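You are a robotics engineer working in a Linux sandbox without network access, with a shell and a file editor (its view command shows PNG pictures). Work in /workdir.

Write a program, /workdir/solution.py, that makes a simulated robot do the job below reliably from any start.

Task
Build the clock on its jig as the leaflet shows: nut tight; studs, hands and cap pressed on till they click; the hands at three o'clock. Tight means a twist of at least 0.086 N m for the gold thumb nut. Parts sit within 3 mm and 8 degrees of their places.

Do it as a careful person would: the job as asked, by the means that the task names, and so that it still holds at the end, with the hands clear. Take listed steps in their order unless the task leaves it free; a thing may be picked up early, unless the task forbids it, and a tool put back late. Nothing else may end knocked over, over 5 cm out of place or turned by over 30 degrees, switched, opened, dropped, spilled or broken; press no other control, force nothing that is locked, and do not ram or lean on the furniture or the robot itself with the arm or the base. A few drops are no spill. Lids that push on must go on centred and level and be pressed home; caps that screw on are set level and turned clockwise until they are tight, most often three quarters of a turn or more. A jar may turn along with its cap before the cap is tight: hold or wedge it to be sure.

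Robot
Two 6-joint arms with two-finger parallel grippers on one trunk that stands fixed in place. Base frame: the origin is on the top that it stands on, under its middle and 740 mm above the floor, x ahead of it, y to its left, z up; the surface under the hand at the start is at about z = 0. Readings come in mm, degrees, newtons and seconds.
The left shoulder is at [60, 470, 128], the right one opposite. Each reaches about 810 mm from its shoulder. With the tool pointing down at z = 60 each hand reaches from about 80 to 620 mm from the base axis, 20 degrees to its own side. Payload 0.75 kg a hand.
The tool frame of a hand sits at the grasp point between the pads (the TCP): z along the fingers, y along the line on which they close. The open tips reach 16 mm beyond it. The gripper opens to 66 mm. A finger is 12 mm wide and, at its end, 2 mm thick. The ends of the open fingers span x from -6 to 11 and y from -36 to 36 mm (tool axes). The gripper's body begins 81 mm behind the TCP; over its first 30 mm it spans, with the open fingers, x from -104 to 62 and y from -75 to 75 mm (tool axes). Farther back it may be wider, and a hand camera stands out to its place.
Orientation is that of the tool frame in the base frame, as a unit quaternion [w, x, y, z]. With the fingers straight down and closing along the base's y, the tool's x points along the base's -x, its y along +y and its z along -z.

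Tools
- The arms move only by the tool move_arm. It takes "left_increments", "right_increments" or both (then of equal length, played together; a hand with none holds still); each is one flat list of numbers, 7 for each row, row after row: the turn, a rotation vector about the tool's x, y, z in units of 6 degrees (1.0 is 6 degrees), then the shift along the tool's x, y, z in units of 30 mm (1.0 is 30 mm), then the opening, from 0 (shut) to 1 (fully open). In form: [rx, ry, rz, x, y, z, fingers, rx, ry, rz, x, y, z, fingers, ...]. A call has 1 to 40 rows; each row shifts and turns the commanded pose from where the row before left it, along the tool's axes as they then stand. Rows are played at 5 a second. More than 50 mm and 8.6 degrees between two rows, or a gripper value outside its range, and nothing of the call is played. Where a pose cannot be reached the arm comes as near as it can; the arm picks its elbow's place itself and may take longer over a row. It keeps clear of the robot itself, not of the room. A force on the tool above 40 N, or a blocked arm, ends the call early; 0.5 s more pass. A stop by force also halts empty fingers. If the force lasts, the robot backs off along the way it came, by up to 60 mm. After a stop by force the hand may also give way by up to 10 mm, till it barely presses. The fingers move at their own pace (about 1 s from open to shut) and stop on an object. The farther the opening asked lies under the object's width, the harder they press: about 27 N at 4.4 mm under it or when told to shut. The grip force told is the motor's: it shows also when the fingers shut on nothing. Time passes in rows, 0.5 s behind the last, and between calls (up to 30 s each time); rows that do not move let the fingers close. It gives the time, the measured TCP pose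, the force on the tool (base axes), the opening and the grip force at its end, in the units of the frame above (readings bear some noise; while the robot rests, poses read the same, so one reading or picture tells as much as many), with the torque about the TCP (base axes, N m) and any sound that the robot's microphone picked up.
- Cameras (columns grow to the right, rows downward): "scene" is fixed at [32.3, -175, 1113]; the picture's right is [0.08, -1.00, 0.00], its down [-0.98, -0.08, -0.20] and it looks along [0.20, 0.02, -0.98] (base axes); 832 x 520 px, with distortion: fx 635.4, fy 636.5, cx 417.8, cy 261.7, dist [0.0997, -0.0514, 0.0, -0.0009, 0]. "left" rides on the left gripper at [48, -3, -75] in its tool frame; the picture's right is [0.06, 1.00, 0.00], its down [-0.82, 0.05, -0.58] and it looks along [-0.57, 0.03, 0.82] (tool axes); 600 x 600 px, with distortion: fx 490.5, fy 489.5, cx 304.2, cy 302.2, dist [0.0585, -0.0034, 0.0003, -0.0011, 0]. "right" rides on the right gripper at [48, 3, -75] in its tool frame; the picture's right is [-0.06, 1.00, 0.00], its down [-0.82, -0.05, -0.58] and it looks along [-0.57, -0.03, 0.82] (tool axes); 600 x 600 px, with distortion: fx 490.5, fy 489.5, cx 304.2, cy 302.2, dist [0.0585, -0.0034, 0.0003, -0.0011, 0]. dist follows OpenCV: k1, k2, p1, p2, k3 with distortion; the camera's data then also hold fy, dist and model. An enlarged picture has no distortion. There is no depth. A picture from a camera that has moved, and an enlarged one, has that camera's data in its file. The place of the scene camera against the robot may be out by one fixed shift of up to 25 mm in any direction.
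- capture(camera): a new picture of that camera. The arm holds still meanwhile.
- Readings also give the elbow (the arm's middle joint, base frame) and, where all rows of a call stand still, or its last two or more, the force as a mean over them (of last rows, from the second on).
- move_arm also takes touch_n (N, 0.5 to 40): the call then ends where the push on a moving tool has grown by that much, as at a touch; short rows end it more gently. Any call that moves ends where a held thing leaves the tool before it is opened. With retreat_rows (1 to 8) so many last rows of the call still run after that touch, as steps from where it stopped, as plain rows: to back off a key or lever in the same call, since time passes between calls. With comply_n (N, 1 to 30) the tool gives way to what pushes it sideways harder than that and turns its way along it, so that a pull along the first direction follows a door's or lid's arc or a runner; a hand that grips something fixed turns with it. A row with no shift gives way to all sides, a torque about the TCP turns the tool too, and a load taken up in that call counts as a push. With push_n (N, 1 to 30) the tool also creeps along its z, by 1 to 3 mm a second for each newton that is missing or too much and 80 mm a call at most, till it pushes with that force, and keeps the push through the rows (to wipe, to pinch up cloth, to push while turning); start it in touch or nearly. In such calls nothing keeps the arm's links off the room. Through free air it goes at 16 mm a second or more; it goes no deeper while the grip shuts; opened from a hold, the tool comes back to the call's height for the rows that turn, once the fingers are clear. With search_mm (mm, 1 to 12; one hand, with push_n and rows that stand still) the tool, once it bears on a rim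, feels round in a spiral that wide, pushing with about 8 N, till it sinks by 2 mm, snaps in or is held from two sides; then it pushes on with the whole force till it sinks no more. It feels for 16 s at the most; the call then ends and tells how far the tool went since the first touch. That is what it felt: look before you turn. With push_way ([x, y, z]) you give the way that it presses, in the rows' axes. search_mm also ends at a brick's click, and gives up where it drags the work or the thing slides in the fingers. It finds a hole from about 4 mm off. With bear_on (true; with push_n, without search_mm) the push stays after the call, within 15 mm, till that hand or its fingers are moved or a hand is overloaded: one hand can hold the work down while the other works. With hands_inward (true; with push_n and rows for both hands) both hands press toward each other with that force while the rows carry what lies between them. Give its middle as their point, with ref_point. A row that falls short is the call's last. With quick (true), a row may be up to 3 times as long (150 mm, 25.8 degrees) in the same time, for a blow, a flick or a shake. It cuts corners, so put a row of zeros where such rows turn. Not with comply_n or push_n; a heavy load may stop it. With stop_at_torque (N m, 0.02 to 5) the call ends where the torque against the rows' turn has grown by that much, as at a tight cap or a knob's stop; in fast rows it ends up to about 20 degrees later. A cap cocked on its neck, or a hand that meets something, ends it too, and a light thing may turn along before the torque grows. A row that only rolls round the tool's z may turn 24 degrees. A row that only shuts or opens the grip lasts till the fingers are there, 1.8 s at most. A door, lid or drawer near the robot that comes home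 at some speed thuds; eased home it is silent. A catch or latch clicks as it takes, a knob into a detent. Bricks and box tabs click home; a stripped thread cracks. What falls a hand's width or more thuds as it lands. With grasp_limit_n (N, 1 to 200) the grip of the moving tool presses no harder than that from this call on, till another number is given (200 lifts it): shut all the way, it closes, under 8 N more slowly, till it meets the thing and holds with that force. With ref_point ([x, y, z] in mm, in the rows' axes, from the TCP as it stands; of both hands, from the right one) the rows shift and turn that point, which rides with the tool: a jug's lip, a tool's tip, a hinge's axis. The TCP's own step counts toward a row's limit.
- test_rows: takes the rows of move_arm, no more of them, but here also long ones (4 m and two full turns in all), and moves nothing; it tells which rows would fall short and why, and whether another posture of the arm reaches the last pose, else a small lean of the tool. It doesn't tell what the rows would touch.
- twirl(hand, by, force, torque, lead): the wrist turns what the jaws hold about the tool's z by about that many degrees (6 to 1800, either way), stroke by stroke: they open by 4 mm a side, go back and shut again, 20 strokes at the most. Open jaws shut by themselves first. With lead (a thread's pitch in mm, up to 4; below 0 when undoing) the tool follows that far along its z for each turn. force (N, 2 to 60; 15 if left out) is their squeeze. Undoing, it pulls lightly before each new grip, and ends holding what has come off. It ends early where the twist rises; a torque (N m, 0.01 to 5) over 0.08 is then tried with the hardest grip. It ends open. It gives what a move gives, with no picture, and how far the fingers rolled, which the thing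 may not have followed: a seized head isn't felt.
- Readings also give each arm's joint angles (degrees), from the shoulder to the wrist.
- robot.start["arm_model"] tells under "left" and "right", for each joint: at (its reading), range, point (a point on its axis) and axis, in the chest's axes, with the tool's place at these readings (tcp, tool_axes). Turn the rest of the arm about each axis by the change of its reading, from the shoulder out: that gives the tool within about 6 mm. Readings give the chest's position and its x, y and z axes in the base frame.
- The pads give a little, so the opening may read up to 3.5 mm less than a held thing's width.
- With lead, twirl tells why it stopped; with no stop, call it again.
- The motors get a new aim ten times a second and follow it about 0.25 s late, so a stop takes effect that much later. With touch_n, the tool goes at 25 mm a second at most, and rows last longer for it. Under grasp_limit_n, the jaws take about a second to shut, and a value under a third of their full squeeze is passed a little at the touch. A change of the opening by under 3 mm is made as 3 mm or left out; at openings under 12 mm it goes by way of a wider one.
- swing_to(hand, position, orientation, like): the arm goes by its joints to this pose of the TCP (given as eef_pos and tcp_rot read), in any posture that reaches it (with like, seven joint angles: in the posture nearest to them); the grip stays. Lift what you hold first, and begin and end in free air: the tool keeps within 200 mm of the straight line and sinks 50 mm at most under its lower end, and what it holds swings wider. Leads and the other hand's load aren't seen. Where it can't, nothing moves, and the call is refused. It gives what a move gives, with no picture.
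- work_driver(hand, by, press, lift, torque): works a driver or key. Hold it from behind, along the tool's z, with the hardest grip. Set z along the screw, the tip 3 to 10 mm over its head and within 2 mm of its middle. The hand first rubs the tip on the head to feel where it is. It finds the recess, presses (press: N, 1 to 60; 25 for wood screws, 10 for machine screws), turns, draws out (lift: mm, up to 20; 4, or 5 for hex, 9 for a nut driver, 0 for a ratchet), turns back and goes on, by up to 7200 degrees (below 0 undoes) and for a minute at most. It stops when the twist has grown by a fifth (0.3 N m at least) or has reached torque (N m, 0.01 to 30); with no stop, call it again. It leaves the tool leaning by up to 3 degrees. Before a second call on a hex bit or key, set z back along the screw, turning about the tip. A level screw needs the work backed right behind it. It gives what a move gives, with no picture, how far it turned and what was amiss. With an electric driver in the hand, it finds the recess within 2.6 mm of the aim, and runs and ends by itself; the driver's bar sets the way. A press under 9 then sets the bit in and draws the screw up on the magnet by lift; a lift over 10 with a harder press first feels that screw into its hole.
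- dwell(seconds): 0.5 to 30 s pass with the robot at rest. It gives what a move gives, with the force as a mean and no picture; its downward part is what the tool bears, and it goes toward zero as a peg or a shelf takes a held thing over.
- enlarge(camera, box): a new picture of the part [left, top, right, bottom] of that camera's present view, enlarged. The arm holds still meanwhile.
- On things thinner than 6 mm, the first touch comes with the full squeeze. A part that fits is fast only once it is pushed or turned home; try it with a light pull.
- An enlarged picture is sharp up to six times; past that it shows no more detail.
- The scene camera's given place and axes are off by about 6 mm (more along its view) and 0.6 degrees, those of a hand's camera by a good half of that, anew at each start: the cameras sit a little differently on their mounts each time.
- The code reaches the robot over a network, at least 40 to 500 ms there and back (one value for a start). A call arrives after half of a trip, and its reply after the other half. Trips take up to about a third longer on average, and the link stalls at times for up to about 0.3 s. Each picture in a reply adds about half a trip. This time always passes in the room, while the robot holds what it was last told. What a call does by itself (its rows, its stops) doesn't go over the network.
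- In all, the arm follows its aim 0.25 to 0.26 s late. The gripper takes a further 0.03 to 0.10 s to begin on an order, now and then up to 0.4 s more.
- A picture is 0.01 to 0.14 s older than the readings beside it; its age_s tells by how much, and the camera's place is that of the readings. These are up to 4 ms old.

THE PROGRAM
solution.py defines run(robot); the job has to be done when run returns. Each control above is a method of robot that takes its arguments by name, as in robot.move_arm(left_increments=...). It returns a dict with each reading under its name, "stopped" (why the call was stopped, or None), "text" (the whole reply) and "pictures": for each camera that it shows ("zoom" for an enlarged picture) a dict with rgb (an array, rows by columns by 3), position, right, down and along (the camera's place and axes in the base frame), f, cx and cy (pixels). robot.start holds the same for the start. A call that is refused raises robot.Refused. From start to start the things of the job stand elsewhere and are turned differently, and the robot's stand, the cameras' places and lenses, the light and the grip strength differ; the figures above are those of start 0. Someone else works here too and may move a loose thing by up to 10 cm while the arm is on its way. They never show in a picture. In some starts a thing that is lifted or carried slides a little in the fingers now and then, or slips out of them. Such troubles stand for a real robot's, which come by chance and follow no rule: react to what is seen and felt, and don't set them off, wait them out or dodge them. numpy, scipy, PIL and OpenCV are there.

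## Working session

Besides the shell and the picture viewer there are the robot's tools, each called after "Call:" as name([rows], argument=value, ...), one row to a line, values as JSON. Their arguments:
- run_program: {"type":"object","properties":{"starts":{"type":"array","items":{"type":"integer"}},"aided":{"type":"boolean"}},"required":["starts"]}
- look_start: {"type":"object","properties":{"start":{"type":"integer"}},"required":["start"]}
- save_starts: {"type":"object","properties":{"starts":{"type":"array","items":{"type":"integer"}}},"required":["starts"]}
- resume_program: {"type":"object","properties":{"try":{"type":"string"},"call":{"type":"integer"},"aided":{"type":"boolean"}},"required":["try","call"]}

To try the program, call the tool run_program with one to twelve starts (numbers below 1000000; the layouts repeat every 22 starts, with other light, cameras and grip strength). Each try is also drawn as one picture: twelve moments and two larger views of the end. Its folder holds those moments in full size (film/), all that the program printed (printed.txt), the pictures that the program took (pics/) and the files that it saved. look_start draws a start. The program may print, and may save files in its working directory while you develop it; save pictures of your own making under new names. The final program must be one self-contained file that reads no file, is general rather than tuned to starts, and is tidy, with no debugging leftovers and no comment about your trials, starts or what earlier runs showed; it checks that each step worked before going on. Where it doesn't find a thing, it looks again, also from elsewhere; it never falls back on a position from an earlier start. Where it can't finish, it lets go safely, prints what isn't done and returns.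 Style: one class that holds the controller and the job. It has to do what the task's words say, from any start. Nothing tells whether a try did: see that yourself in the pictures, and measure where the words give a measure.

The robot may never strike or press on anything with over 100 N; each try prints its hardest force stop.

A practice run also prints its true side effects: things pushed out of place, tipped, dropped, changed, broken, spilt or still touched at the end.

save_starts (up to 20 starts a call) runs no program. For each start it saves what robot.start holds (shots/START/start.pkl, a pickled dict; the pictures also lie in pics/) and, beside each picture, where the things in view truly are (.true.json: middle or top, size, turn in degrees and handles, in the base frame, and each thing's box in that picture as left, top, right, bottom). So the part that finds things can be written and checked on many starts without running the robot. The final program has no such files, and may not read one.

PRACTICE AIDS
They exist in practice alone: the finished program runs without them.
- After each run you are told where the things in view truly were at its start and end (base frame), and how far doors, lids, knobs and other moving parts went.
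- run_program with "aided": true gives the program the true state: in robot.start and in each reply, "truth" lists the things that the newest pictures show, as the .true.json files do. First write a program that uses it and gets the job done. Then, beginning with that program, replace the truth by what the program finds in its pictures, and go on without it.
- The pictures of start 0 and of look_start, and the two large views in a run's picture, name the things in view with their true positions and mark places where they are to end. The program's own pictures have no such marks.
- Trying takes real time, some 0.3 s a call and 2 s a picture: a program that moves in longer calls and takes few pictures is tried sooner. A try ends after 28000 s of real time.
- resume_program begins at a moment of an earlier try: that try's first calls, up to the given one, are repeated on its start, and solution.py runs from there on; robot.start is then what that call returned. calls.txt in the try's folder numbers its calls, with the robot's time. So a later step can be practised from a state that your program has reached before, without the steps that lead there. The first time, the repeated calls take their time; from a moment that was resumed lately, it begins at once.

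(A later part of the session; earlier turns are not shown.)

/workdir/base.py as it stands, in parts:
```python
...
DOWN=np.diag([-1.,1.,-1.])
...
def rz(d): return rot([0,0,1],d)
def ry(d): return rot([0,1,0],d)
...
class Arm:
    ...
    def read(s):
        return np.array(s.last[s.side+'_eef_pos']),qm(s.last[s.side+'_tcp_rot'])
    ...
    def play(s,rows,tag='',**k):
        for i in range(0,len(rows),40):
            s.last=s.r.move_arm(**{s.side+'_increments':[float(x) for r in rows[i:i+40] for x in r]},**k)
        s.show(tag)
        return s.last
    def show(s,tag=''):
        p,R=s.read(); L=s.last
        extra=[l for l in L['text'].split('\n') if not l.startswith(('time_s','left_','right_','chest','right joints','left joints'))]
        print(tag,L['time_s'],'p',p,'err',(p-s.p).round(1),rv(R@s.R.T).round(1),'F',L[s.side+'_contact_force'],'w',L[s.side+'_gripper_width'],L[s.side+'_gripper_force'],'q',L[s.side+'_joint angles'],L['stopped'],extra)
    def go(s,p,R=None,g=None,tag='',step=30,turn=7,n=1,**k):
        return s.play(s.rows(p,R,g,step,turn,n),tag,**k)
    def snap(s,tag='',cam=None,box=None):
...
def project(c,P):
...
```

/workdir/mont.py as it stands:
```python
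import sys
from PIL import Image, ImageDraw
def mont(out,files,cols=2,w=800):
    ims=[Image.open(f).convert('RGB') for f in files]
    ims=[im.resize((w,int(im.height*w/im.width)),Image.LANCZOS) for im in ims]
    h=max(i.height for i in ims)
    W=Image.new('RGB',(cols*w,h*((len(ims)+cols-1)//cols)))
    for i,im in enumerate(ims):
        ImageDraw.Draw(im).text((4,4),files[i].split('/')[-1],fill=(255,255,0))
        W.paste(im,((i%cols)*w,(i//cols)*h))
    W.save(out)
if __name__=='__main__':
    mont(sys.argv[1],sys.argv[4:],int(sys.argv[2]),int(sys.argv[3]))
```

View /workdir/v/a.png

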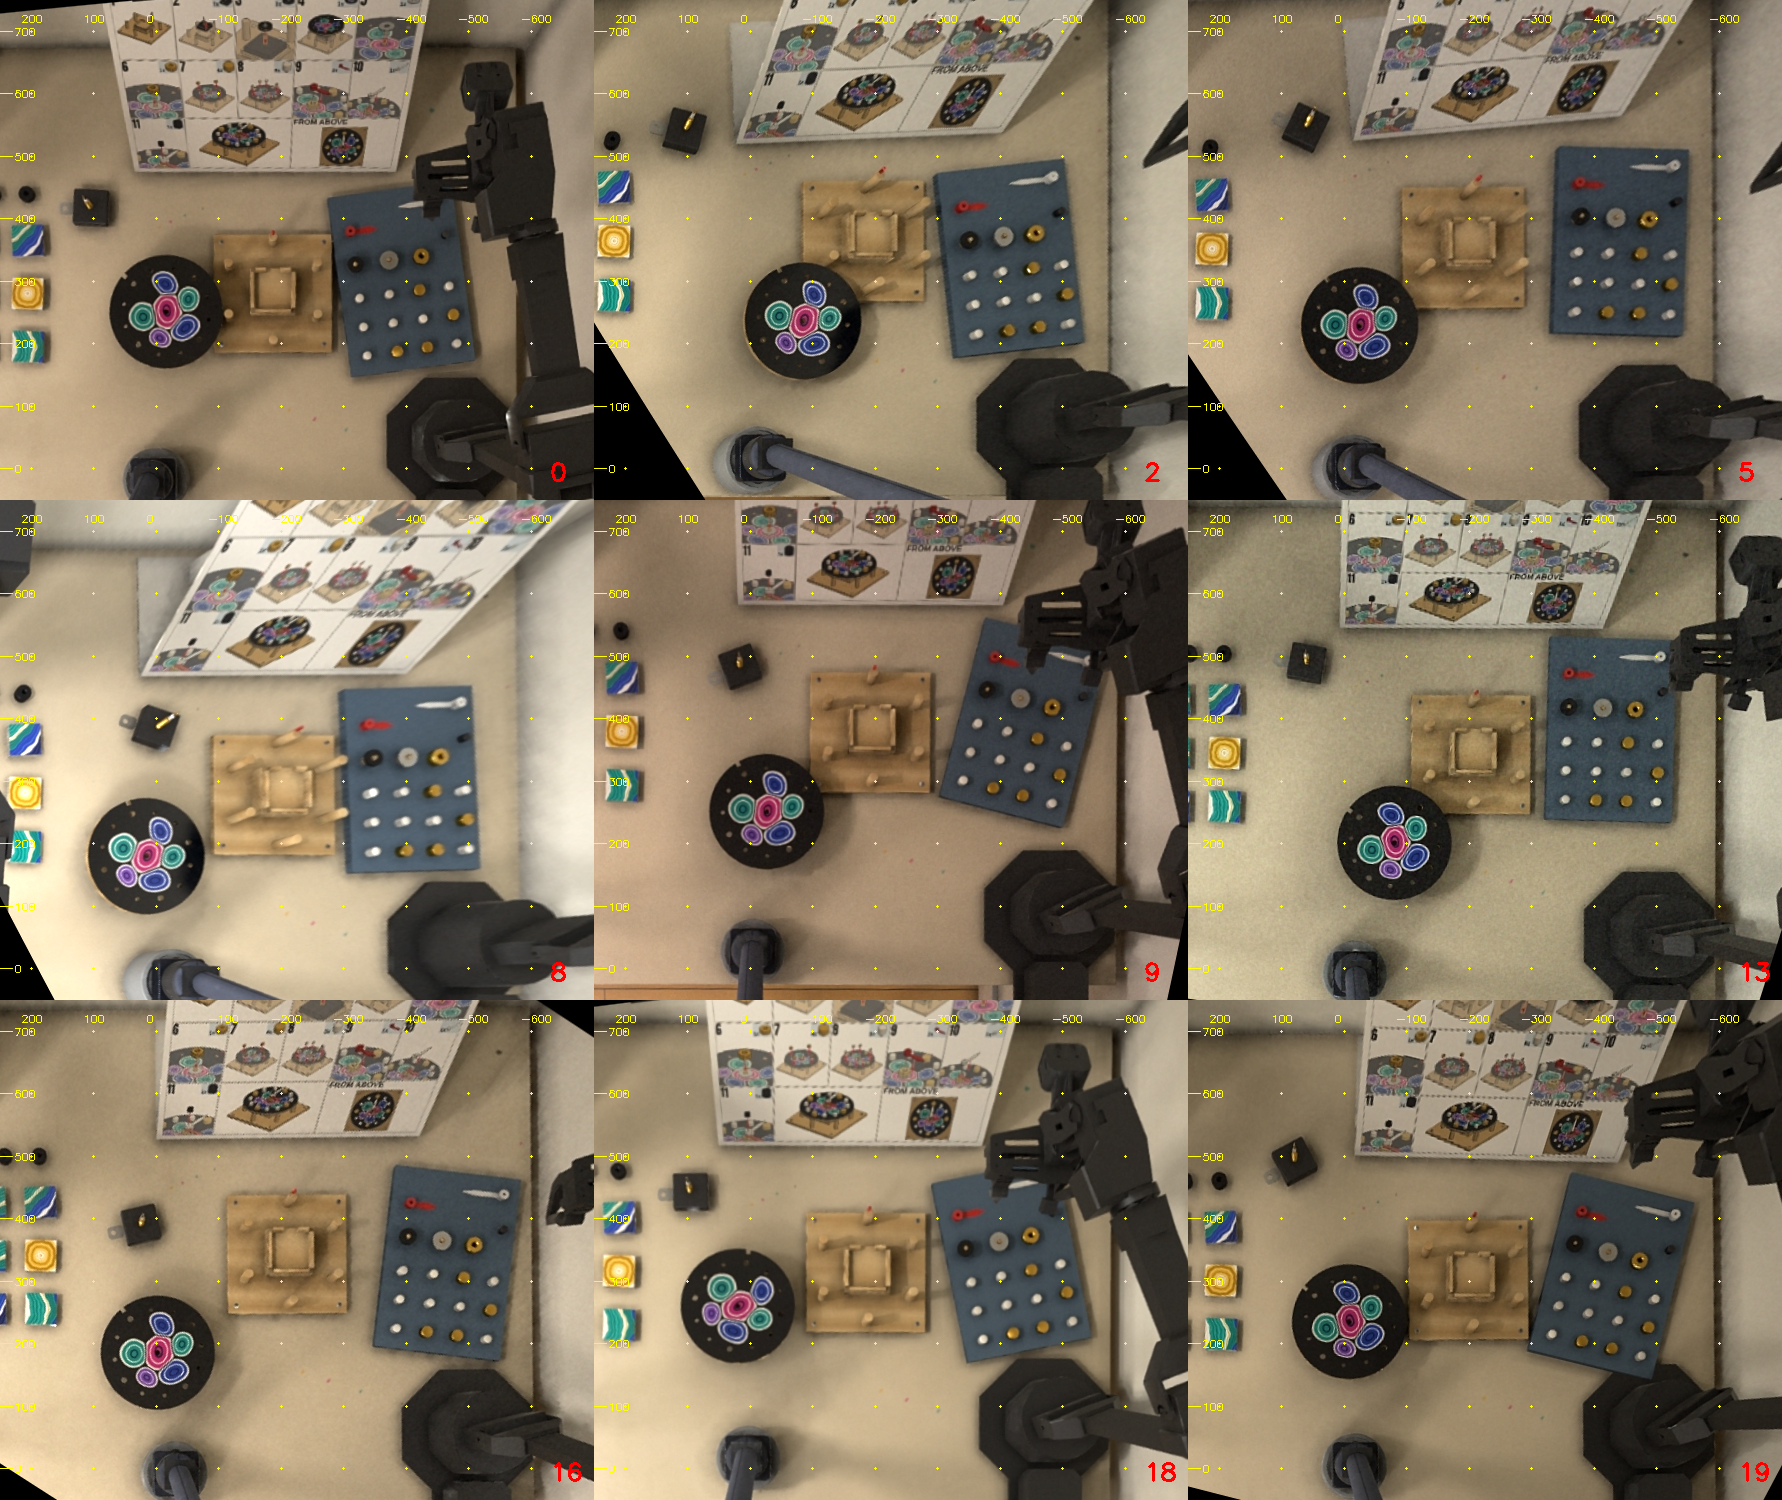

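Call:
run_program(starts=[1], aided=true)

```text
start 1: the program ran to its end; ended at 38 s after 32 calls; force stops 0; side effects: none; picture: runs/005_start1/film.png
truly, at the start (base frame, mm): clock movement middle [426.0, 31.0, 30.0], turned -1.0 degrees; poured dial middle [265.0, 35.0, 43.0], turned -68.0 degrees; rubber washer middle [353.0, -338.0, 22.0], turned 93.0 degrees; steel washer middle [356.0, -392.0, 21.0], turned 93.0 degrees; gold thumb nut middle [358.0, -444.0, 16.0], turned 93.0 degrees; gold stud middle [261.0, -486.0, 14.0], turned 93.0 degrees; gold stud middle [305.0, -436.0, 14.0], turned 93.0 degrees; gold stud middle [211.0, -392.0, 14.0], turned 93.0 degrees; gold stud middle [213.0, -440.0, 14.0], turned 93.0 degrees; pearl stud middle [209.0, -344.0, 14.0], turned 93.0 degrees; pearl stud middle [257.0, -390.0, 14.0], turned 93.0 degrees; pearl stud middle [215.0, -488.0, 14.0], turned 93.0 degrees; pearl stud middle [300.0, -340.0, 14.0], turned 93.0 degrees; pearl stud middle [259.0, -438.0, 14.0], turned 93.0 degrees; pearl stud middle [307.0, -484.0, 14.0], turned 93.0 degrees; pearl stud middle [303.0, -388.0, 14.0], turned 93.0 degrees
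truly, at the end (base frame, mm): clock movement middle [426.0, 31.0, 30.0], turned -1.0 degrees; poured dial middle [265.0, 35.0, 43.0], turned -68.0 degrees; rubber washer middle [353.0, -338.0, 22.0], turned 93.0 degrees; steel washer middle [356.0, -392.0, 21.0], turned 93.0 degrees; gold thumb nut middle [358.0, -444.0, 16.0], turned 93.0 degrees; gold stud middle [261.0, -486.0, 14.0], turned 93.0 degrees; gold stud middle [305.0, -436.0, 14.0], turned 93.0 degrees; gold stud middle [211.0, -392.0, 14.0], turned 93.0 degrees; gold stud middle [213.0, -440.0, 14.0], turned 93.0 degrees; pearl stud middle [209.0, -344.0, 14.0], turned 93.0 degrees; pearl stud middle [257.0, -390.0, 14.0], turned 93.0 degrees; pearl stud middle [215.0, -488.0, 14.0], turned 93.0 degrees; pearl stud middle [300.0, -340.0, 14.0], turned 93.0 degrees; pearl stud middle [259.0, -438.0, 14.0], turned 93.0 degrees; pearl stud middle [307.0, -484.0, 14.0], turned 93.0 degrees; pearl stud middle [303.0, -388.0, 14.0], turned 93.0 degrees
ar: 44 N', 'stops so far: 1']
pic 8 jig
jig 22.6 p [ 222.1 -266.6  109.4] err [15.9  4.8  5.8] [-3.7  6.7 -1.5] F [-2.6, -2.8, -4.7] w 65.9 0.1 q [49.7, -22.1, 0.0, 136.7, 2.9, 52.4, 0.1] stopped in row 3 (right hand): the arm was blocked (upper arm on something outside); the commanded pose is now the measured one ['the right upper arm leant on something, up to 65 N', 'hardest press of base, trunk or arm so far: 60 N', 'stops so far: 2', 'stopped in row 3 (right hand): the arm was blocked (upper arm on something outside); the commanded pose is now the measured one']
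pic 9 jig
jig 25.2 p [ 330.3 -246.6  120.6] err [17.1  5.7 -4.5] [-3.   6.8 -1.9] F [-7.9, -5.9, -3.0] w 65.9 0.0 q [38.4, 6.3, 0.0, 103.3, 2.1, 77.4, -70.3] None ['the right upper arm leant on something, up to 8 N', 'hardest press of base, trunk or arm so far: 60 N', 'stops so far: 2']
pic 10 jig
jig 28.1 p [ 380.1 -179.4  117.4] err [ 21.8   2.2 -14.1] [-3.2  6.5 -2. ] F [-8.8, -7.8, -2.5] w 65.9 0.0 q [42.8, 19.1, 0.0, 85.5, -1.2, 78.9, -135.2] None ['hardest press of base, trunk or arm so far: 60 N', 'stops so far: 2']
pic 11 jig
jig 31.6 p [ 312.9 -186.8  165.1] err [27.1  7.7 -4.7] [-3.3  6.3 -1.4] F [-7.9, -10.6, -2.7] w 65.9 0.1 q [55.0, 25.2, 0.0, 73.0, -14.1, 112.6, -37.1] None ['hardest press of base, trunk or arm so far: 60 N', 'stops so far: 2']
pic 12 jig
dial 32.9 p [ 304.  -114.9  166.3] err [  48.  -136.5  -19.6] [-2.6  6.6 12.2] F [-9.4, -16.2, -5.6] w 65.9 0.2 q [59.2, 40.3, 0.0, 47.2, -9.9, 125.6, -28.0] None ['right hand out of reach, approached as far as the arm can: row 3 (row 3: joint 5 at its end (1 is at the shoulder); short by 10.0 mm and 1.0 degrees)', 'hardest press of base, trunk or arm so far: 60 N', 'stops so far: 2']
pic 13 dial
dial 34.6 p [ 293.  -176.1  131.1] err [  58.  -139.3  -20. ] [-3.2  7.1 11.5] F [7.1, 9.9, 0.9] w 65.9 0.1 q [50.1, 10.2, 0.0, 96.0, 2.8, 80.9, -32.1] None ['hardest press of base, trunk or arm so far: 60 N', 'stops so far: 2']
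pic 14 dial
dial 36.1 p [ 281.2 -232.1  105.3] err [  65.4 -144.3  -13.1] [-2.8  6.9 12.1] F [7.6, 4.9, -0.4] w 65.9 0.0 q [35.6, -7.6, 0.0, 125.9, 23.8, 53.5, -58.2] None ['hardest press of base, trunk or arm so far: 60 N', 'stops so far: 2']
pic 15 dial
mov 37.9 p [ 397.3 -202.    87.5] err [  56.5 -119.6  -27.6] [-2.   6.7 12.2] F [-8.9, -5.1, -2.1] w 65.9 0.0 q [32.7, 12.6, 0.0, 102.7, 15.0, 55.7, -41.2] None ['hardest press of base, trunk or arm so far: 60 N', 'stops so far: 2']
pic 16 mov
52.81551194190979
```

```bash
cd /workdir; head -16 runs/005_start1/printed.txt | cut -c1-520; python3 mont.py v/a.png 4 450 $(ls runs/005_start1/pics/*right.png | tail -16)
```

```text
mat 1.6 p [ 318.2 -401.7  258.8] err [1.6 1.4 3.2] [ 0.2 -1.2 -0.2] F [2.4, 0.5, 3.8] w 65.9 0.1 q [10.3, 3.0, 0.0, 86.9, 7.1, 123.1, 12.5] None []
pic 1 mat
mat 3.8 p [ 207.5 -403.7  190.7] err [11.1  0.3  5.1] [-0.1  4.  -1.4] F [-4.0, -1.7, -5.8] w 65.9 0.1 q [22.5, -35.4, 0.0, 128.7, 1.3, 90.3, 23.9] stopped in row 6 (right hand): the arm was blocked (upper arm on something outside); the commanded pose is now the measured one ['the right upper arm leant on something, up to 46 N', 'hardest press of base, trunk or arm so far: 44 N', 'stops so far: 1', 'stopped in row 6 (right hand): the arm was blocked (upper arm on something outside); the commanded pose is now the me
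pic 2 mat
mat 6.3 p [ 266.  -495.7  162.7] err [3.6 3.9 1.7] [ 0.5  4.2 -1.1] F [-5.8, 1.8, -2.6] w 65.9 0.1 q [-7.3, -24.7, 0.0, 126.9, 0.2, 81.9, -66.3] None ['hardest press of base, trunk or arm so far: 44 N', 'stops so far: 1']
pic 3 mat
mat 8.6 p [ 352.9 -499.   166.4] err [ 5.8  0.4 -3.3] [ 0.5  4.4 -1.2] F [-8.0, 0.0, -3.8] w 65.9 0.1 q [-2.9, -9.2, 0.0, 112.3, -4.2, 79.5, -111.0] None ['hardest press of base, trunk or arm so far: 44 N', 'stops so far: 1']
pic 4 mat
mat 14.3 p [ 292.4 -327.   171.7] err [14.6 -0.3  2. ] [-0.3  4.1 -0.8] F [7.2, 2.7, 2.9] w 65.9 0.1 q [26.8, -12.5, 0.0, 114.9, 6.6, 81.8, 86.6] None ['hardest press of base, trunk or arm so far: 44 N', 'stops so far: 1']
pic 5 mat
jig 16.4 p [ 237.5 -138.6  130.6] err [13.  -2.6  5.5] [-0.6  3.9 -1.4] F [-4.1, -7.9, -1.2] w 65.9 0.0 q [60.2, 7.3, 0.0, 99.8, 3.1, 75.4, 90.6] None ['hardest press of base, trunk or arm so far: 44 N', 'stops so far: 1']
pic 6 jig
jig 18.5 p [ 296.6 -174.7  171.4] err [15.3 -0.9  0.9] [-0.3  3.7 -1.6] F [-9.2, -7.7, -2.1] w 65.9 0.1 q [39.6, 21.6, 0.0, 78.6, 23.9, 107.7, 42.8] None ['hardest press of base, trunk or arm so far: 44 N', 'stops so far: 1']
pic 7 jig
jig 21.1 p [ 250.3 -233.1  127.4] err [13.   2.2  2.3] [-0.9  4.2 -1.5] F [7.0, 8.3, 1.3] w 65.9 0.0 q [49.5, -4.9, 0.0, 115.4, 2.8, 72.7, 0.0] None ['hardest press of base, trunk or arm so far: 44 N', 'stops so far: 1']
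pic 8 jig
```

View /workdir/v/a.png

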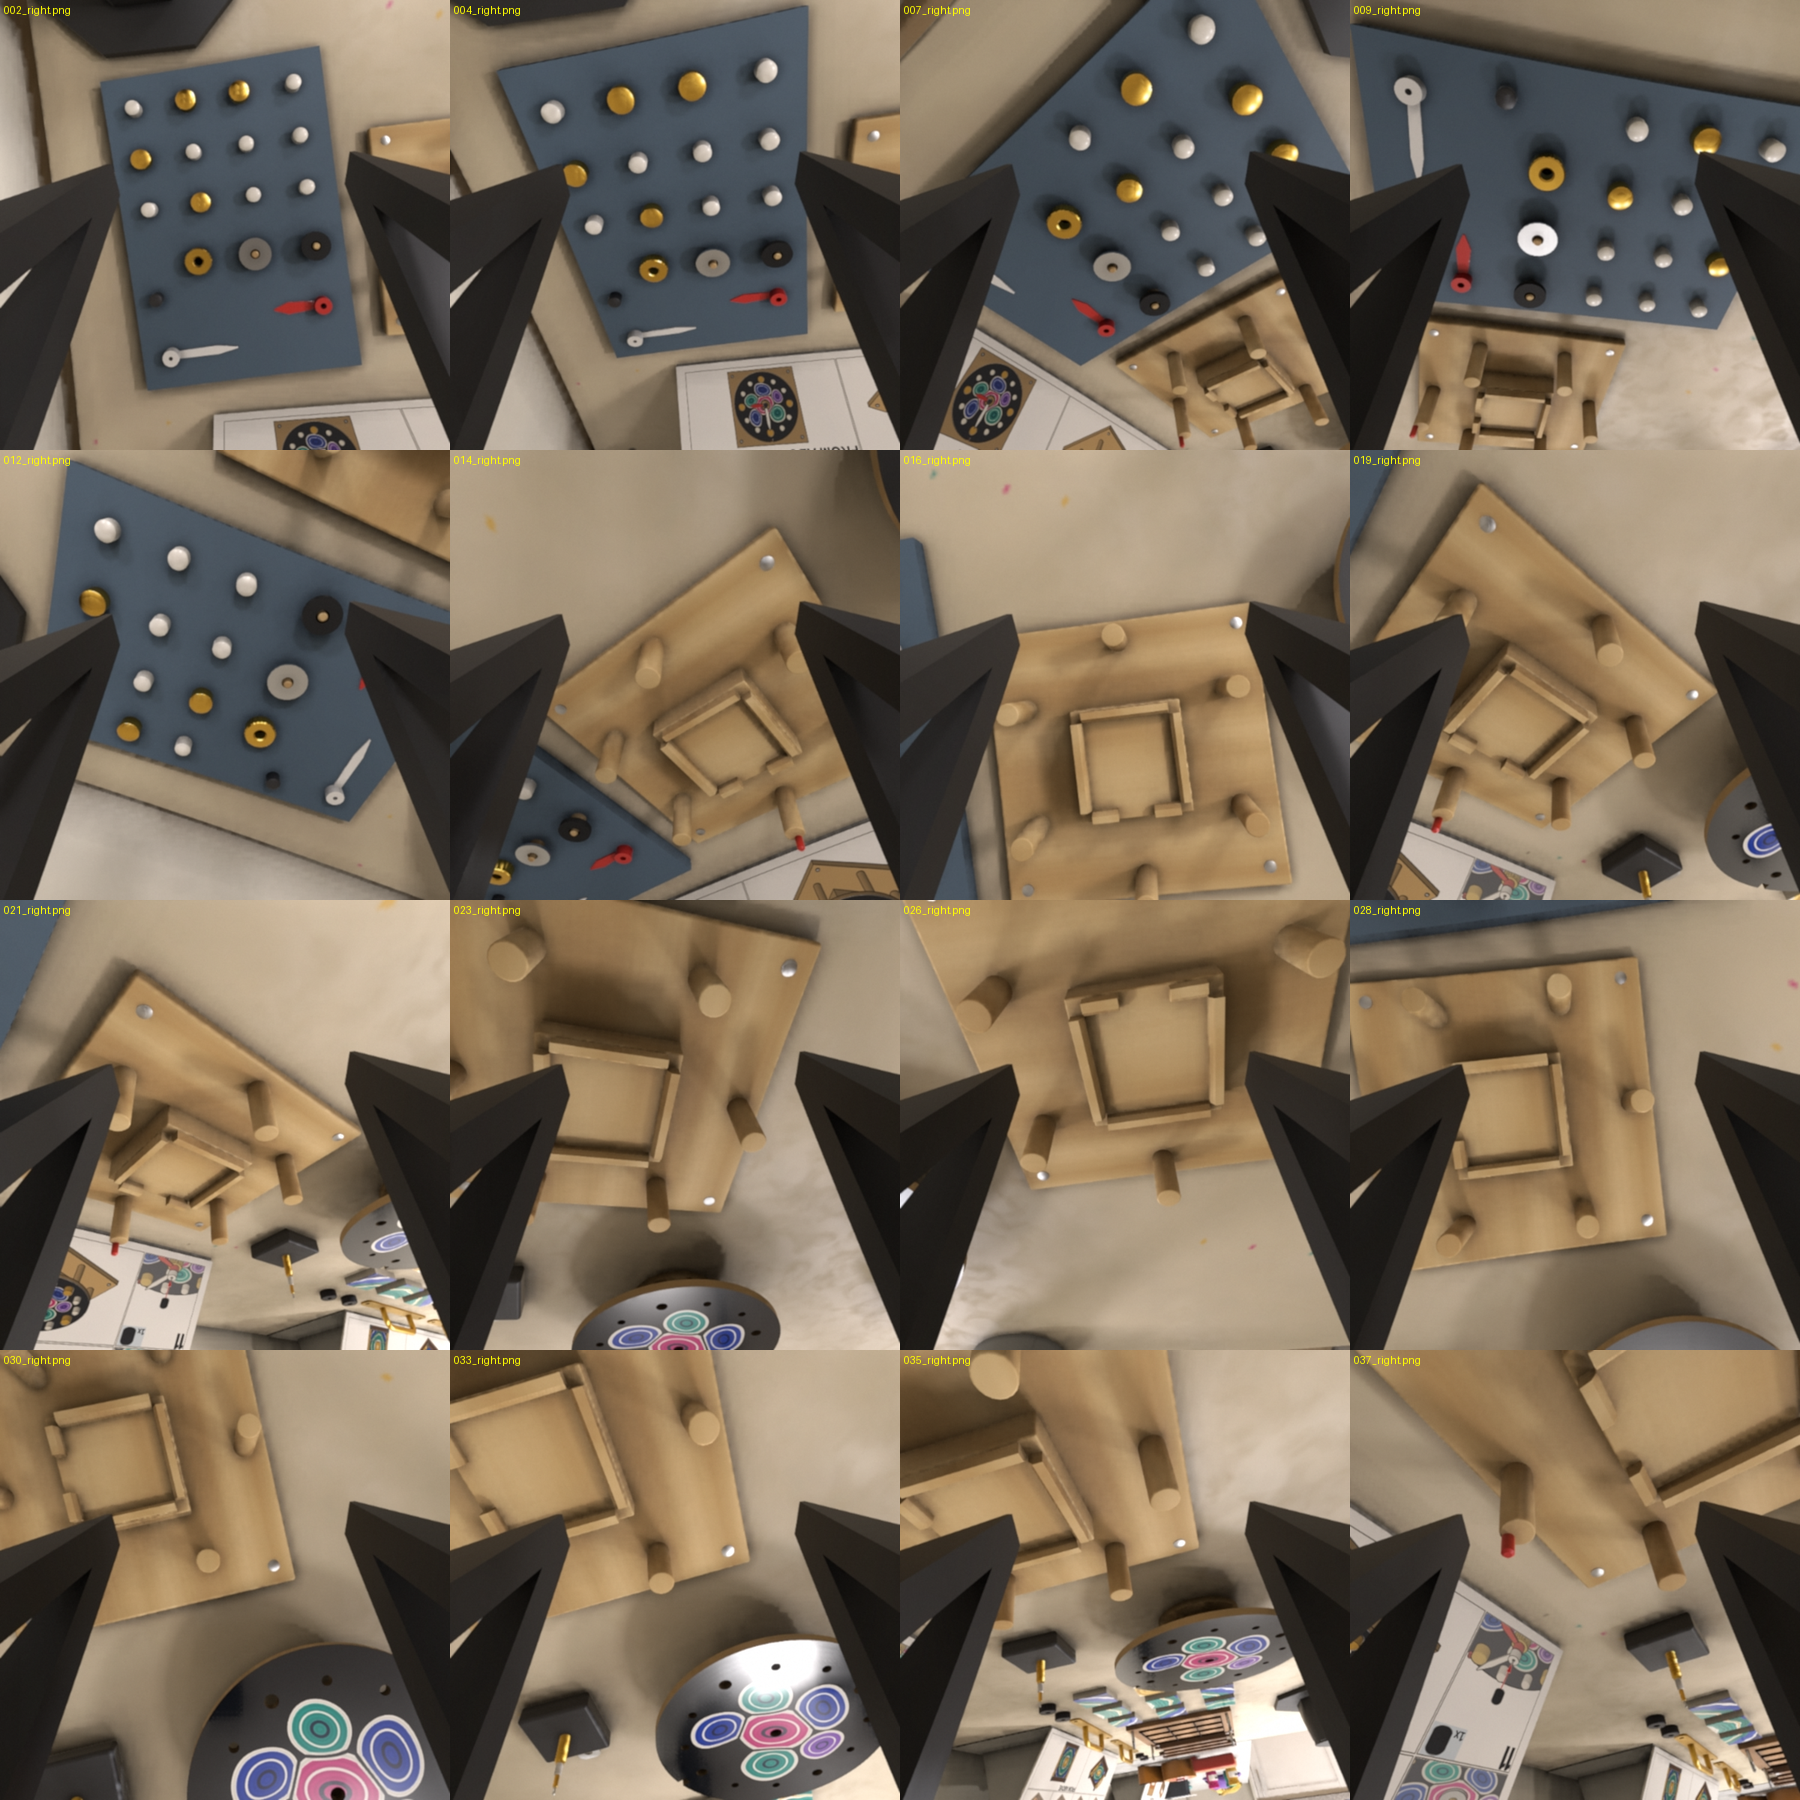

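```bash
cd /workdir; python3 - <<'E'
import re
s=open('base.py').read()
s=s.replace("""        s.show(tag)
        return s.last""","""        s.show(tag)
        if s.last['stopped'] or 'out of reach' in s.last['text']: s.p,s.R=s.read()
        return s.last""")
s=s.replace("'left joints'))]","'left joints','hardest','stops so far','stopped'))]")
open('base.py','w').write(s)
E
cat base.py > solution.py; cat >> solution.py <<'E'
def run(robot):
    a=Arm(robot,'right'); l=Arm(robot,'left')
    def look(arm,target,az,el,dist,tag,snap=True):
        R=rz(az)@DOWN@ry(el-55.2)
        along=R@np.array([-.57,0,.82])
        p=np.array(target)-along*dist-R@np.array([48,0,-75])
        arm.go(p,R,tag=tag)
        if snap: arm.snap(tag)
    J=[290,-178,20]; M=[320,-410,15]; D=[265,35,46]
    a.go([300,-200,250])
    for az,el,d in [(70,70,260),(70,55,220),(70,30,240),(0,55,200),(120,55,200)]: look(a,D,az,el,d,'dial')
    look(a,[426,31,20],55,35,260,'mov')
    a.go([330,-120,150],DOWN)
    look(l,[426,31,20],-50,50,200,'mov')
    l.snap('movzoom',box=[200,200,400,400])
    look(l,[426,31,30],-50,15,230,'mov')
    l.snap('movzoom',box=[200,200,400,400])
    look(l,[265,35,40],-65,12,260,'stand')
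    look(l,[330,-120,240],-65,2,380,'grip',False)
    for yaw,g in [(-65+180,1),(-65+180,0),(25,0),(-65,0)]:
        a.go([330,-120,150],rz(yaw)@DOWN,g=g,n=8); l.snap('grip')
        if g==0: l.snap('gripz',box=[230,120,370,260])
    a.snap('closed')
E
```

```text
(no output)
```

Call:
run_program(starts=[1])

```text
start 1: the program ran to its end; ended at 44 s after 35 calls; force stops 0; side effects: none; picture: runs/006_start1/film.png
truly, at the start (base frame, mm): clock movement middle [426.0, 31.0, 30.0], turned -1.0 degrees; poured dial middle [265.0, 35.0, 43.0], turned -68.0 degrees; rubber washer middle [353.0, -338.0, 22.0], turned 93.0 degrees; steel washer middle [356.0, -392.0, 21.0], turned 93.0 degrees; gold thumb nut middle [358.0, -444.0, 16.0], turned 93.0 degrees; gold stud middle [261.0, -486.0, 14.0], turned 93.0 degrees; gold stud middle [305.0, -436.0, 14.0], turned 93.0 degrees; gold stud middle [211.0, -392.0, 14.0], turned 93.0 degrees; gold stud middle [213.0, -440.0, 14.0], turned 93.0 degrees; pearl stud middle [209.0, -344.0, 14.0], turned 93.0 degrees; pearl stud middle [257.0, -390.0, 14.0], turned 93.0 degrees; pearl stud middle [215.0, -488.0, 14.0], turned 93.0 degrees; pearl stud middle [300.0, -340.0, 14.0], turned 93.0 degrees; pearl stud middle [259.0, -438.0, 14.0], turned 93.0 degrees; pearl stud middle [307.0, -484.0, 14.0], turned 93.0 degrees; pearl stud middle [303.0, -388.0, 14.0], turned 93.0 degrees
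truly, at the end (base frame, mm): clock movement middle [429.0, 100.0, 30.0], turned -1.0 degrees; poured dial middle [265.0, 35.0, 43.0], turned -68.0 degrees; rubber washer middle [353.0, -338.0, 22.0], turned 93.0 degrees; steel washer middle [356.0, -392.0, 21.0], turned 93.0 degrees; gold thumb nut middle [358.0, -444.0, 16.0], turned 93.0 degrees; gold stud middle [261.0, -486.0, 14.0], turned 93.0 degrees; gold stud middle [305.0, -436.0, 14.0], turned 93.0 degrees; gold stud middle [211.0, -392.0, 14.0], turned 93.0 degrees; gold stud middle [213.0, -440.0, 14.0], turned 93.0 degrees; pearl stud middle [209.0, -344.0, 14.0], turned 93.0 degrees; pearl stud middle [257.0, -390.0, 14.0], turned 93.0 degrees; pearl stud middle [215.0, -488.0, 14.0], turned 93.0 degrees; pearl stud middle [300.0, -340.0, 14.0], turned 93.0 degrees; pearl stud middle [259.0, -438.0, 14.0], turned 93.0 degrees; pearl stud middle [307.0, -484.0, 14.0], turned 93.0 degrees; pearl stud middle [303.0, -388.0, 14.0], turned 93.0 degrees
. ] err [ 0.6 -0.1 -2.2] [-0.5 -0.2 -0.2] F [-7.3, -18.5, -6.8] w 65.9 0.1 q [67.9, 43.9, 0.0, 28.1, -1.0, 123.2, -2.3] None []
pic 1 dial
dial 6.1 p [239.4 -36.6 142.7] err [ 1.   1.5 -8.4] [-1.7 -0.2  0.1] F [5.5, 15.0, 1.9] w 65.9 0.1 q [67.8, 24.0, 0.0, 72.9, -0.8, 84.6, -2.3] None []
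pic 2 dial
dial 7.6 p [222.1 -89.3 114.4] err [ 2.3 -0.1 -4. ] [-1.5  0.   0.3] F [4.0, 9.8, -0.6] w 65.9 0.0 q [66.4, 0.7, 0.0, 115.1, 1.6, 40.5, -5.0] None []
pic 3 dial
dial 10.5 p [200.2  32.  130.9] err [ 1.5 -3.  -3.9] [-0.8 -0.4  0.3] F [-3.8, -17.7, -4.2] w 65.9 0.0 q [74.7, 35.7, 0.0, 55.4, -0.8, 89.5, 74.4] None []
pic 4 dial
dial 14.8 p [298.9 -21.5 122.5] err [  0.7   0.9 -12.3] [-1.8  0.1  0.1] F [6.1, 13.0, -1.0] w 65.9 0.1 q [62.2, 33.3, 0.0, 61.3, -0.6, 86.9, -57.9] None []
pic 5 dial
mov 17.5 p [344.6 -84.1 106.1] err [-0.1  1.  -9. ] [-1.5  0.6  0.3] F [8.5, 10.3, -0.7] w 65.9 0.1 q [53.5, 15.1, 0.0, 95.8, 0.3, 50.5, -2.1] None []
pic 6 mov
 20.0 p [ 329.5 -120.9  149.1] err [-0.5 -0.9 -0.9] [-0.7 -0.5  0.3] F [-8.4, -10.0, -4.0] w 65.9 0.0 q [52.7, 17.2, 0.0, 82.0, -0.8, 81.0, 52.5] None []
mov 23.4 p [377.6  90.5  98.5] err [-1.   3.  -4.2] [ 0.5 -0.2  0.2] F [-8.9, 9.6, -2.4] w 65.9 0.1 q [50.3, 26.5, 0.0, 77.5, -0.6, 71.2, 0.5] None []
pic 7 mov
pic 8 movzoom
mov 25.6 p [339.7 135.7  57. ] err [ 1.6 -0.1 -6.1] [1.1 0.2 0. ] F [7.6, -7.7, -3.5] w 65.9 0.1 q [50.4, 6.5, 0.0, 127.3, -5.2, 7.1, 5.1] None []
pic 9 mov
pic 10 movzoom
stand 27.7 p [199.  186.8  69.5] err [ 4.9 -0.1 -2.7] [ 0.6 -0.6  0.1] F [2.7, -8.4, -2.7] w 65.9 0.1 q [63.7, -16.4, 0.0, 152.8, 13.9, 0.8, -15.3] None []
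pic 11 stand
grip 30.0 p [208.5 145.1 234.2] err [  1.2   1.9 -12.5] [ 1.6 -0.3  0.2] F [1.1, -0.7, -6.1] w 65.9 0.2 q [66.5, -29.0, 0.0, 130.9, -4.4, 26.4, 4.3] None []
 34.0 p [ 330.3 -121.   149.6] err [ 0.3 -1.  -0.4] [-0.7 -0.1 -0.3] F [-4.1, -4.4, -1.1] w 65.9 0.1 q [52.5, 17.5, 0.0, 81.6, -0.6, 81.4, -62.0] None []
pic 12 grip
 37.1 p [ 330.4 -120.7  149.7] err [ 0.4 -0.7 -0.3] [-0.7 -0.2 -0.1] F [-4.2, -4.4, -1.2] w 0.0 25.5 q [52.5, 17.5, 0.0, 81.5, -0.6, 81.5, -62.3] None []
pic 13 grip
pic 14 gripz
 40.5 p [ 330.7 -120.7  149.6] err [ 0.7 -0.7 -0.4] [-0.7 -0.1  0.2] F [-1.9, -3.2, -0.7] w 0.0 26.1 q [52.5, 17.5, 0.0, 81.5, -0.6, 81.5, 27.4] None []
pic 15 grip
pic 16 gripz
 44.0 p [ 330.7 -120.7  149.5] err [ 0.7 -0.7 -0.5] [-0.8 -0.2  0.3] F [-1.2, -2.8, -0.5] w 0.0 26.3 q [52.5, 17.6, 0.0, 81.5, -0.6, 81.5, 117.2] None []
pic 17 grip
pic 18 gripz
pic 19 closed
```

```bash
cd /workdir; F=$(ls runs/006_start1/pics/*.png | tail -19); python3 mont.py v/a.png 4 450 $(echo "$F" | head -11);  python3 mont.py v/b.png 4 450 $(echo "$F" | tail -8)
```

```text
(no output)
```

View /workdir/v/a.png

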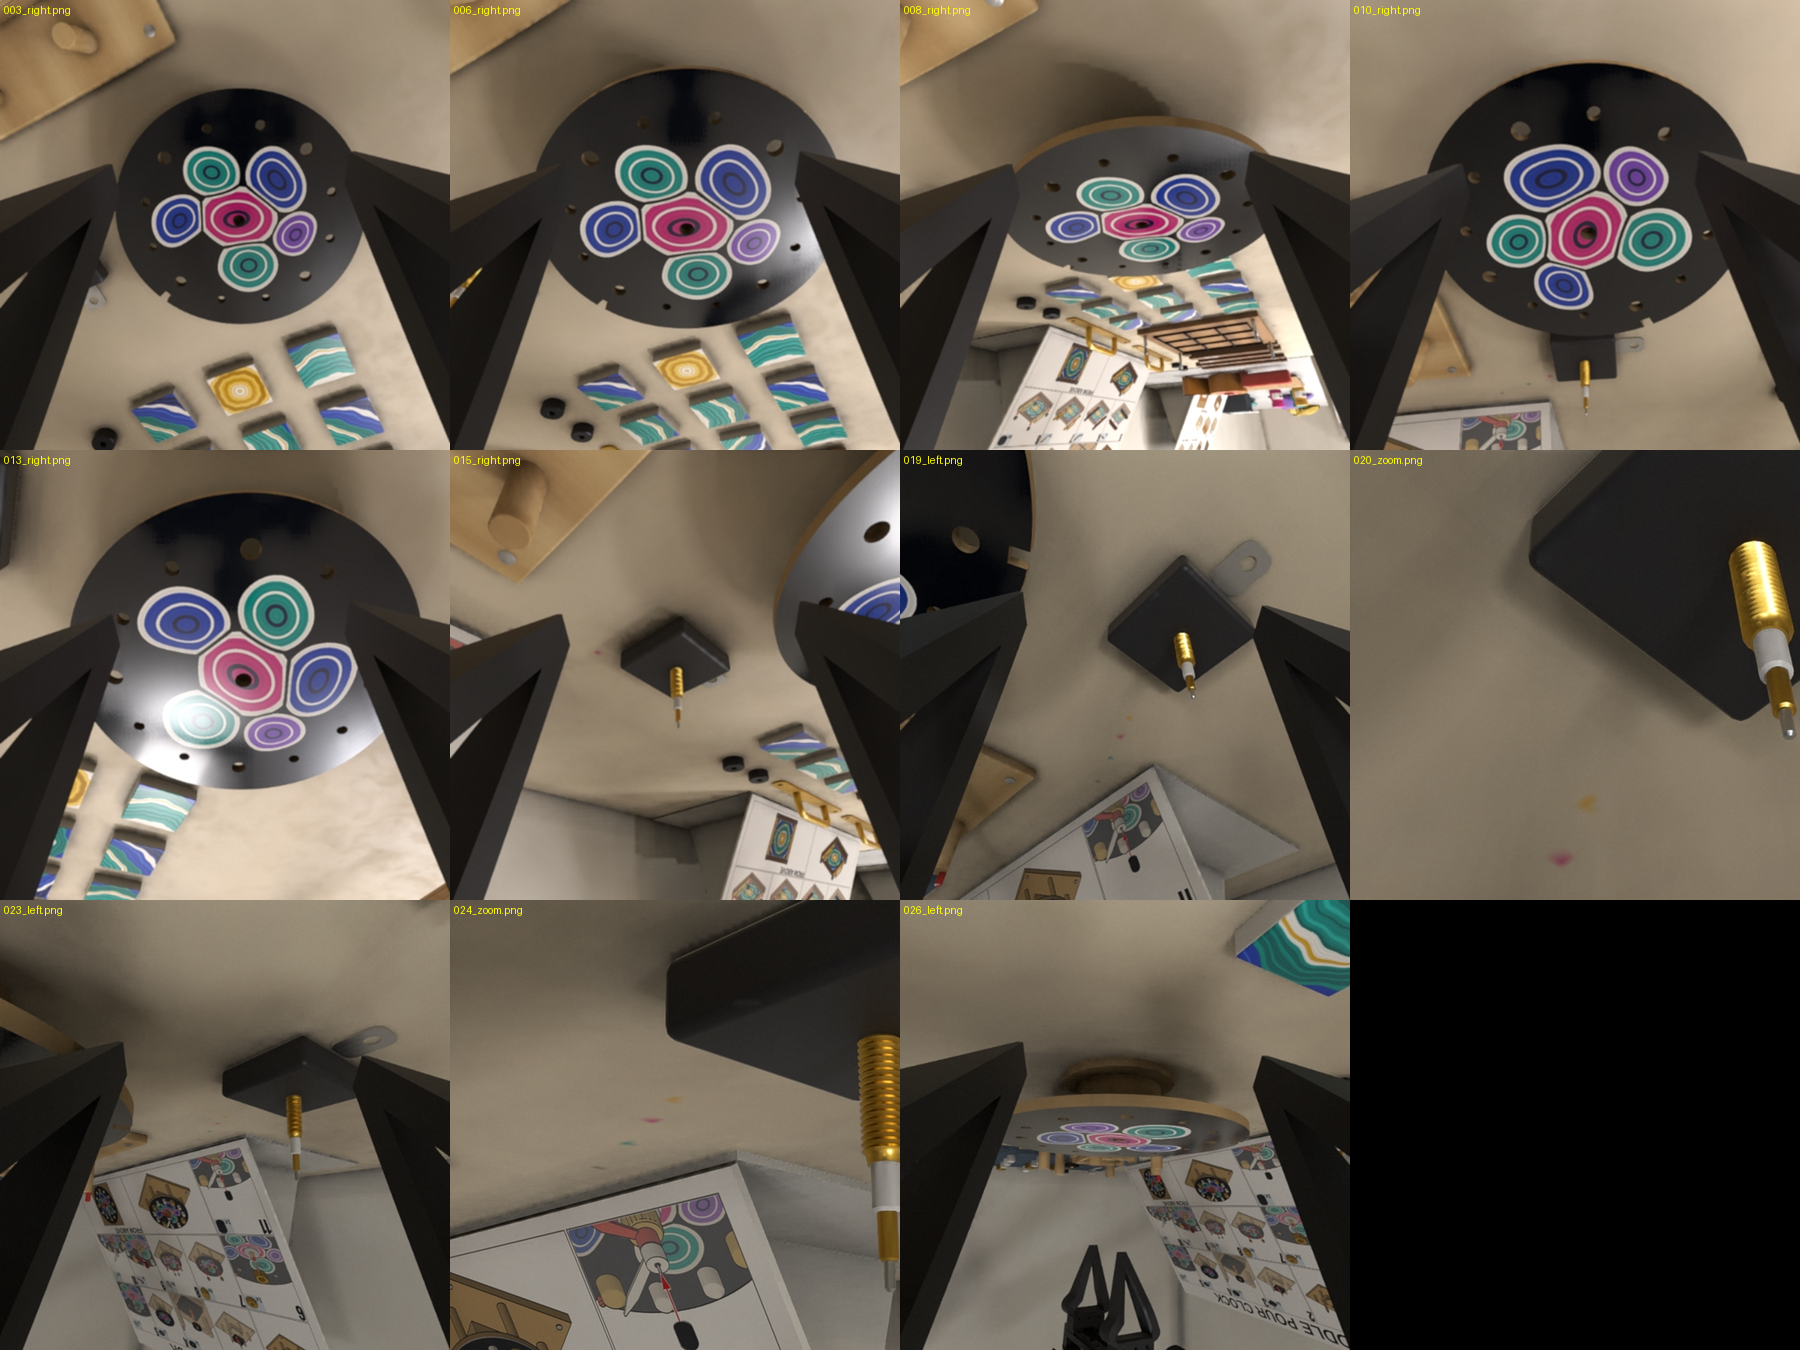

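View /workdir/v/b.png

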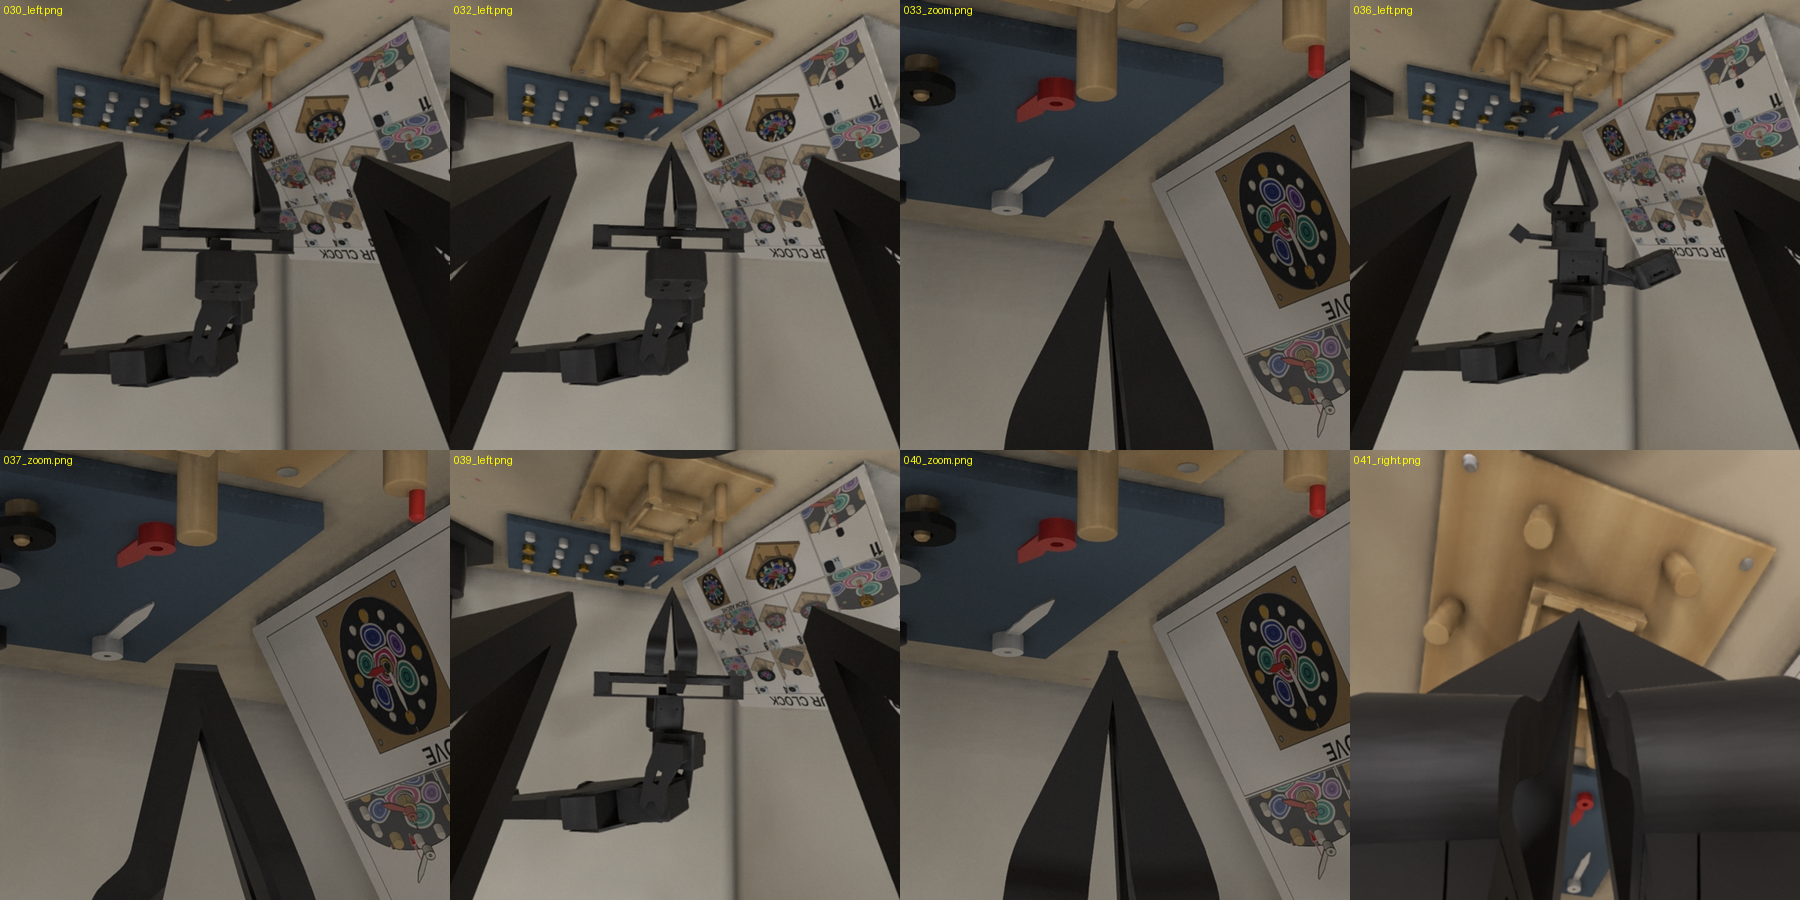

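```bash
cd /workdir; cat base.py > solution.py; cat >> solution.py <<'E'
import sys
def run(robot):
    sys.stdout=open('out.txt','w')
    a=Arm(robot,'right')
    T={t['name']:np.array(t['centre']) for t in robot.start['truth']}
    c=robot.start['pictures']['scene']
    def look(arm,target,az,el,dist,tag,snap=True):
        R=rz(az)@DOWN@ry(el-55.2)
        along=R@np.array([-.57,0,.82])
        p=np.array(target)-along*dist-R@np.array([48,0,-75])
        arm.go(p,R,tag=tag)
        if snap: arm.snap(tag)
    def zoom(P,r,tag):
        u=project(c,P)[0]; h=r*c['f']/np.linalg.norm(P-c['position'])
        a.snap(tag,'scene',[u[0]-h*1.6,u[1]-h,u[0]+h*1.6,u[1]+h])
    D=T['poured dial']
    zoom(D,98,'sdial'); zoom(T['clock movement'],70,'smov'); zoom(np.array([310,-190,20.]),135,'sjig'); zoom(T['steel washer']-[30,20,0],170,'smat')
    a.go([300,-200,250])
    for az,el,d in [(70,70,230),(70,55,200),(70,35,220),(30,40,200),(0,55,200),(-40,55,180),(20,65,170),(100,45,180),(130,55,200),(60,55,170)]: look(a,D,az,el,d,'dial')
    for ax in range(3):
        for s in [6,4,-6,-4,-4,6]:
            d=np.zeros(3); d[ax]=s
            a.go(a.p+rz(65)@d,tag='step'); a.snap('step')
    M=T['steel washer']
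    for off,az,el,d in [((-40,0,0),0,80,300),((0,0,0),0,55,170),((50,20,0),0,55,150),((-70,0,0),0,70,170),((-40,0,0),-60,55,170),((50,-50,0),-60,55,150),((-40,0,0),-90,35,170),((20,0,0),-90,25,170)]:
        look(a,M+off,az,el,d,'mat')
    a.snap('matz',box=[170,150,430,410])
    a.go([250,-300,200],DOWN)
    for g in (1,.7,.45,.2,0):
        a.go(a.p,g=g,n=6); a.snap('g%.2f'%g)
    sys.stdout.flush()
E
```

```text
(no output)
```

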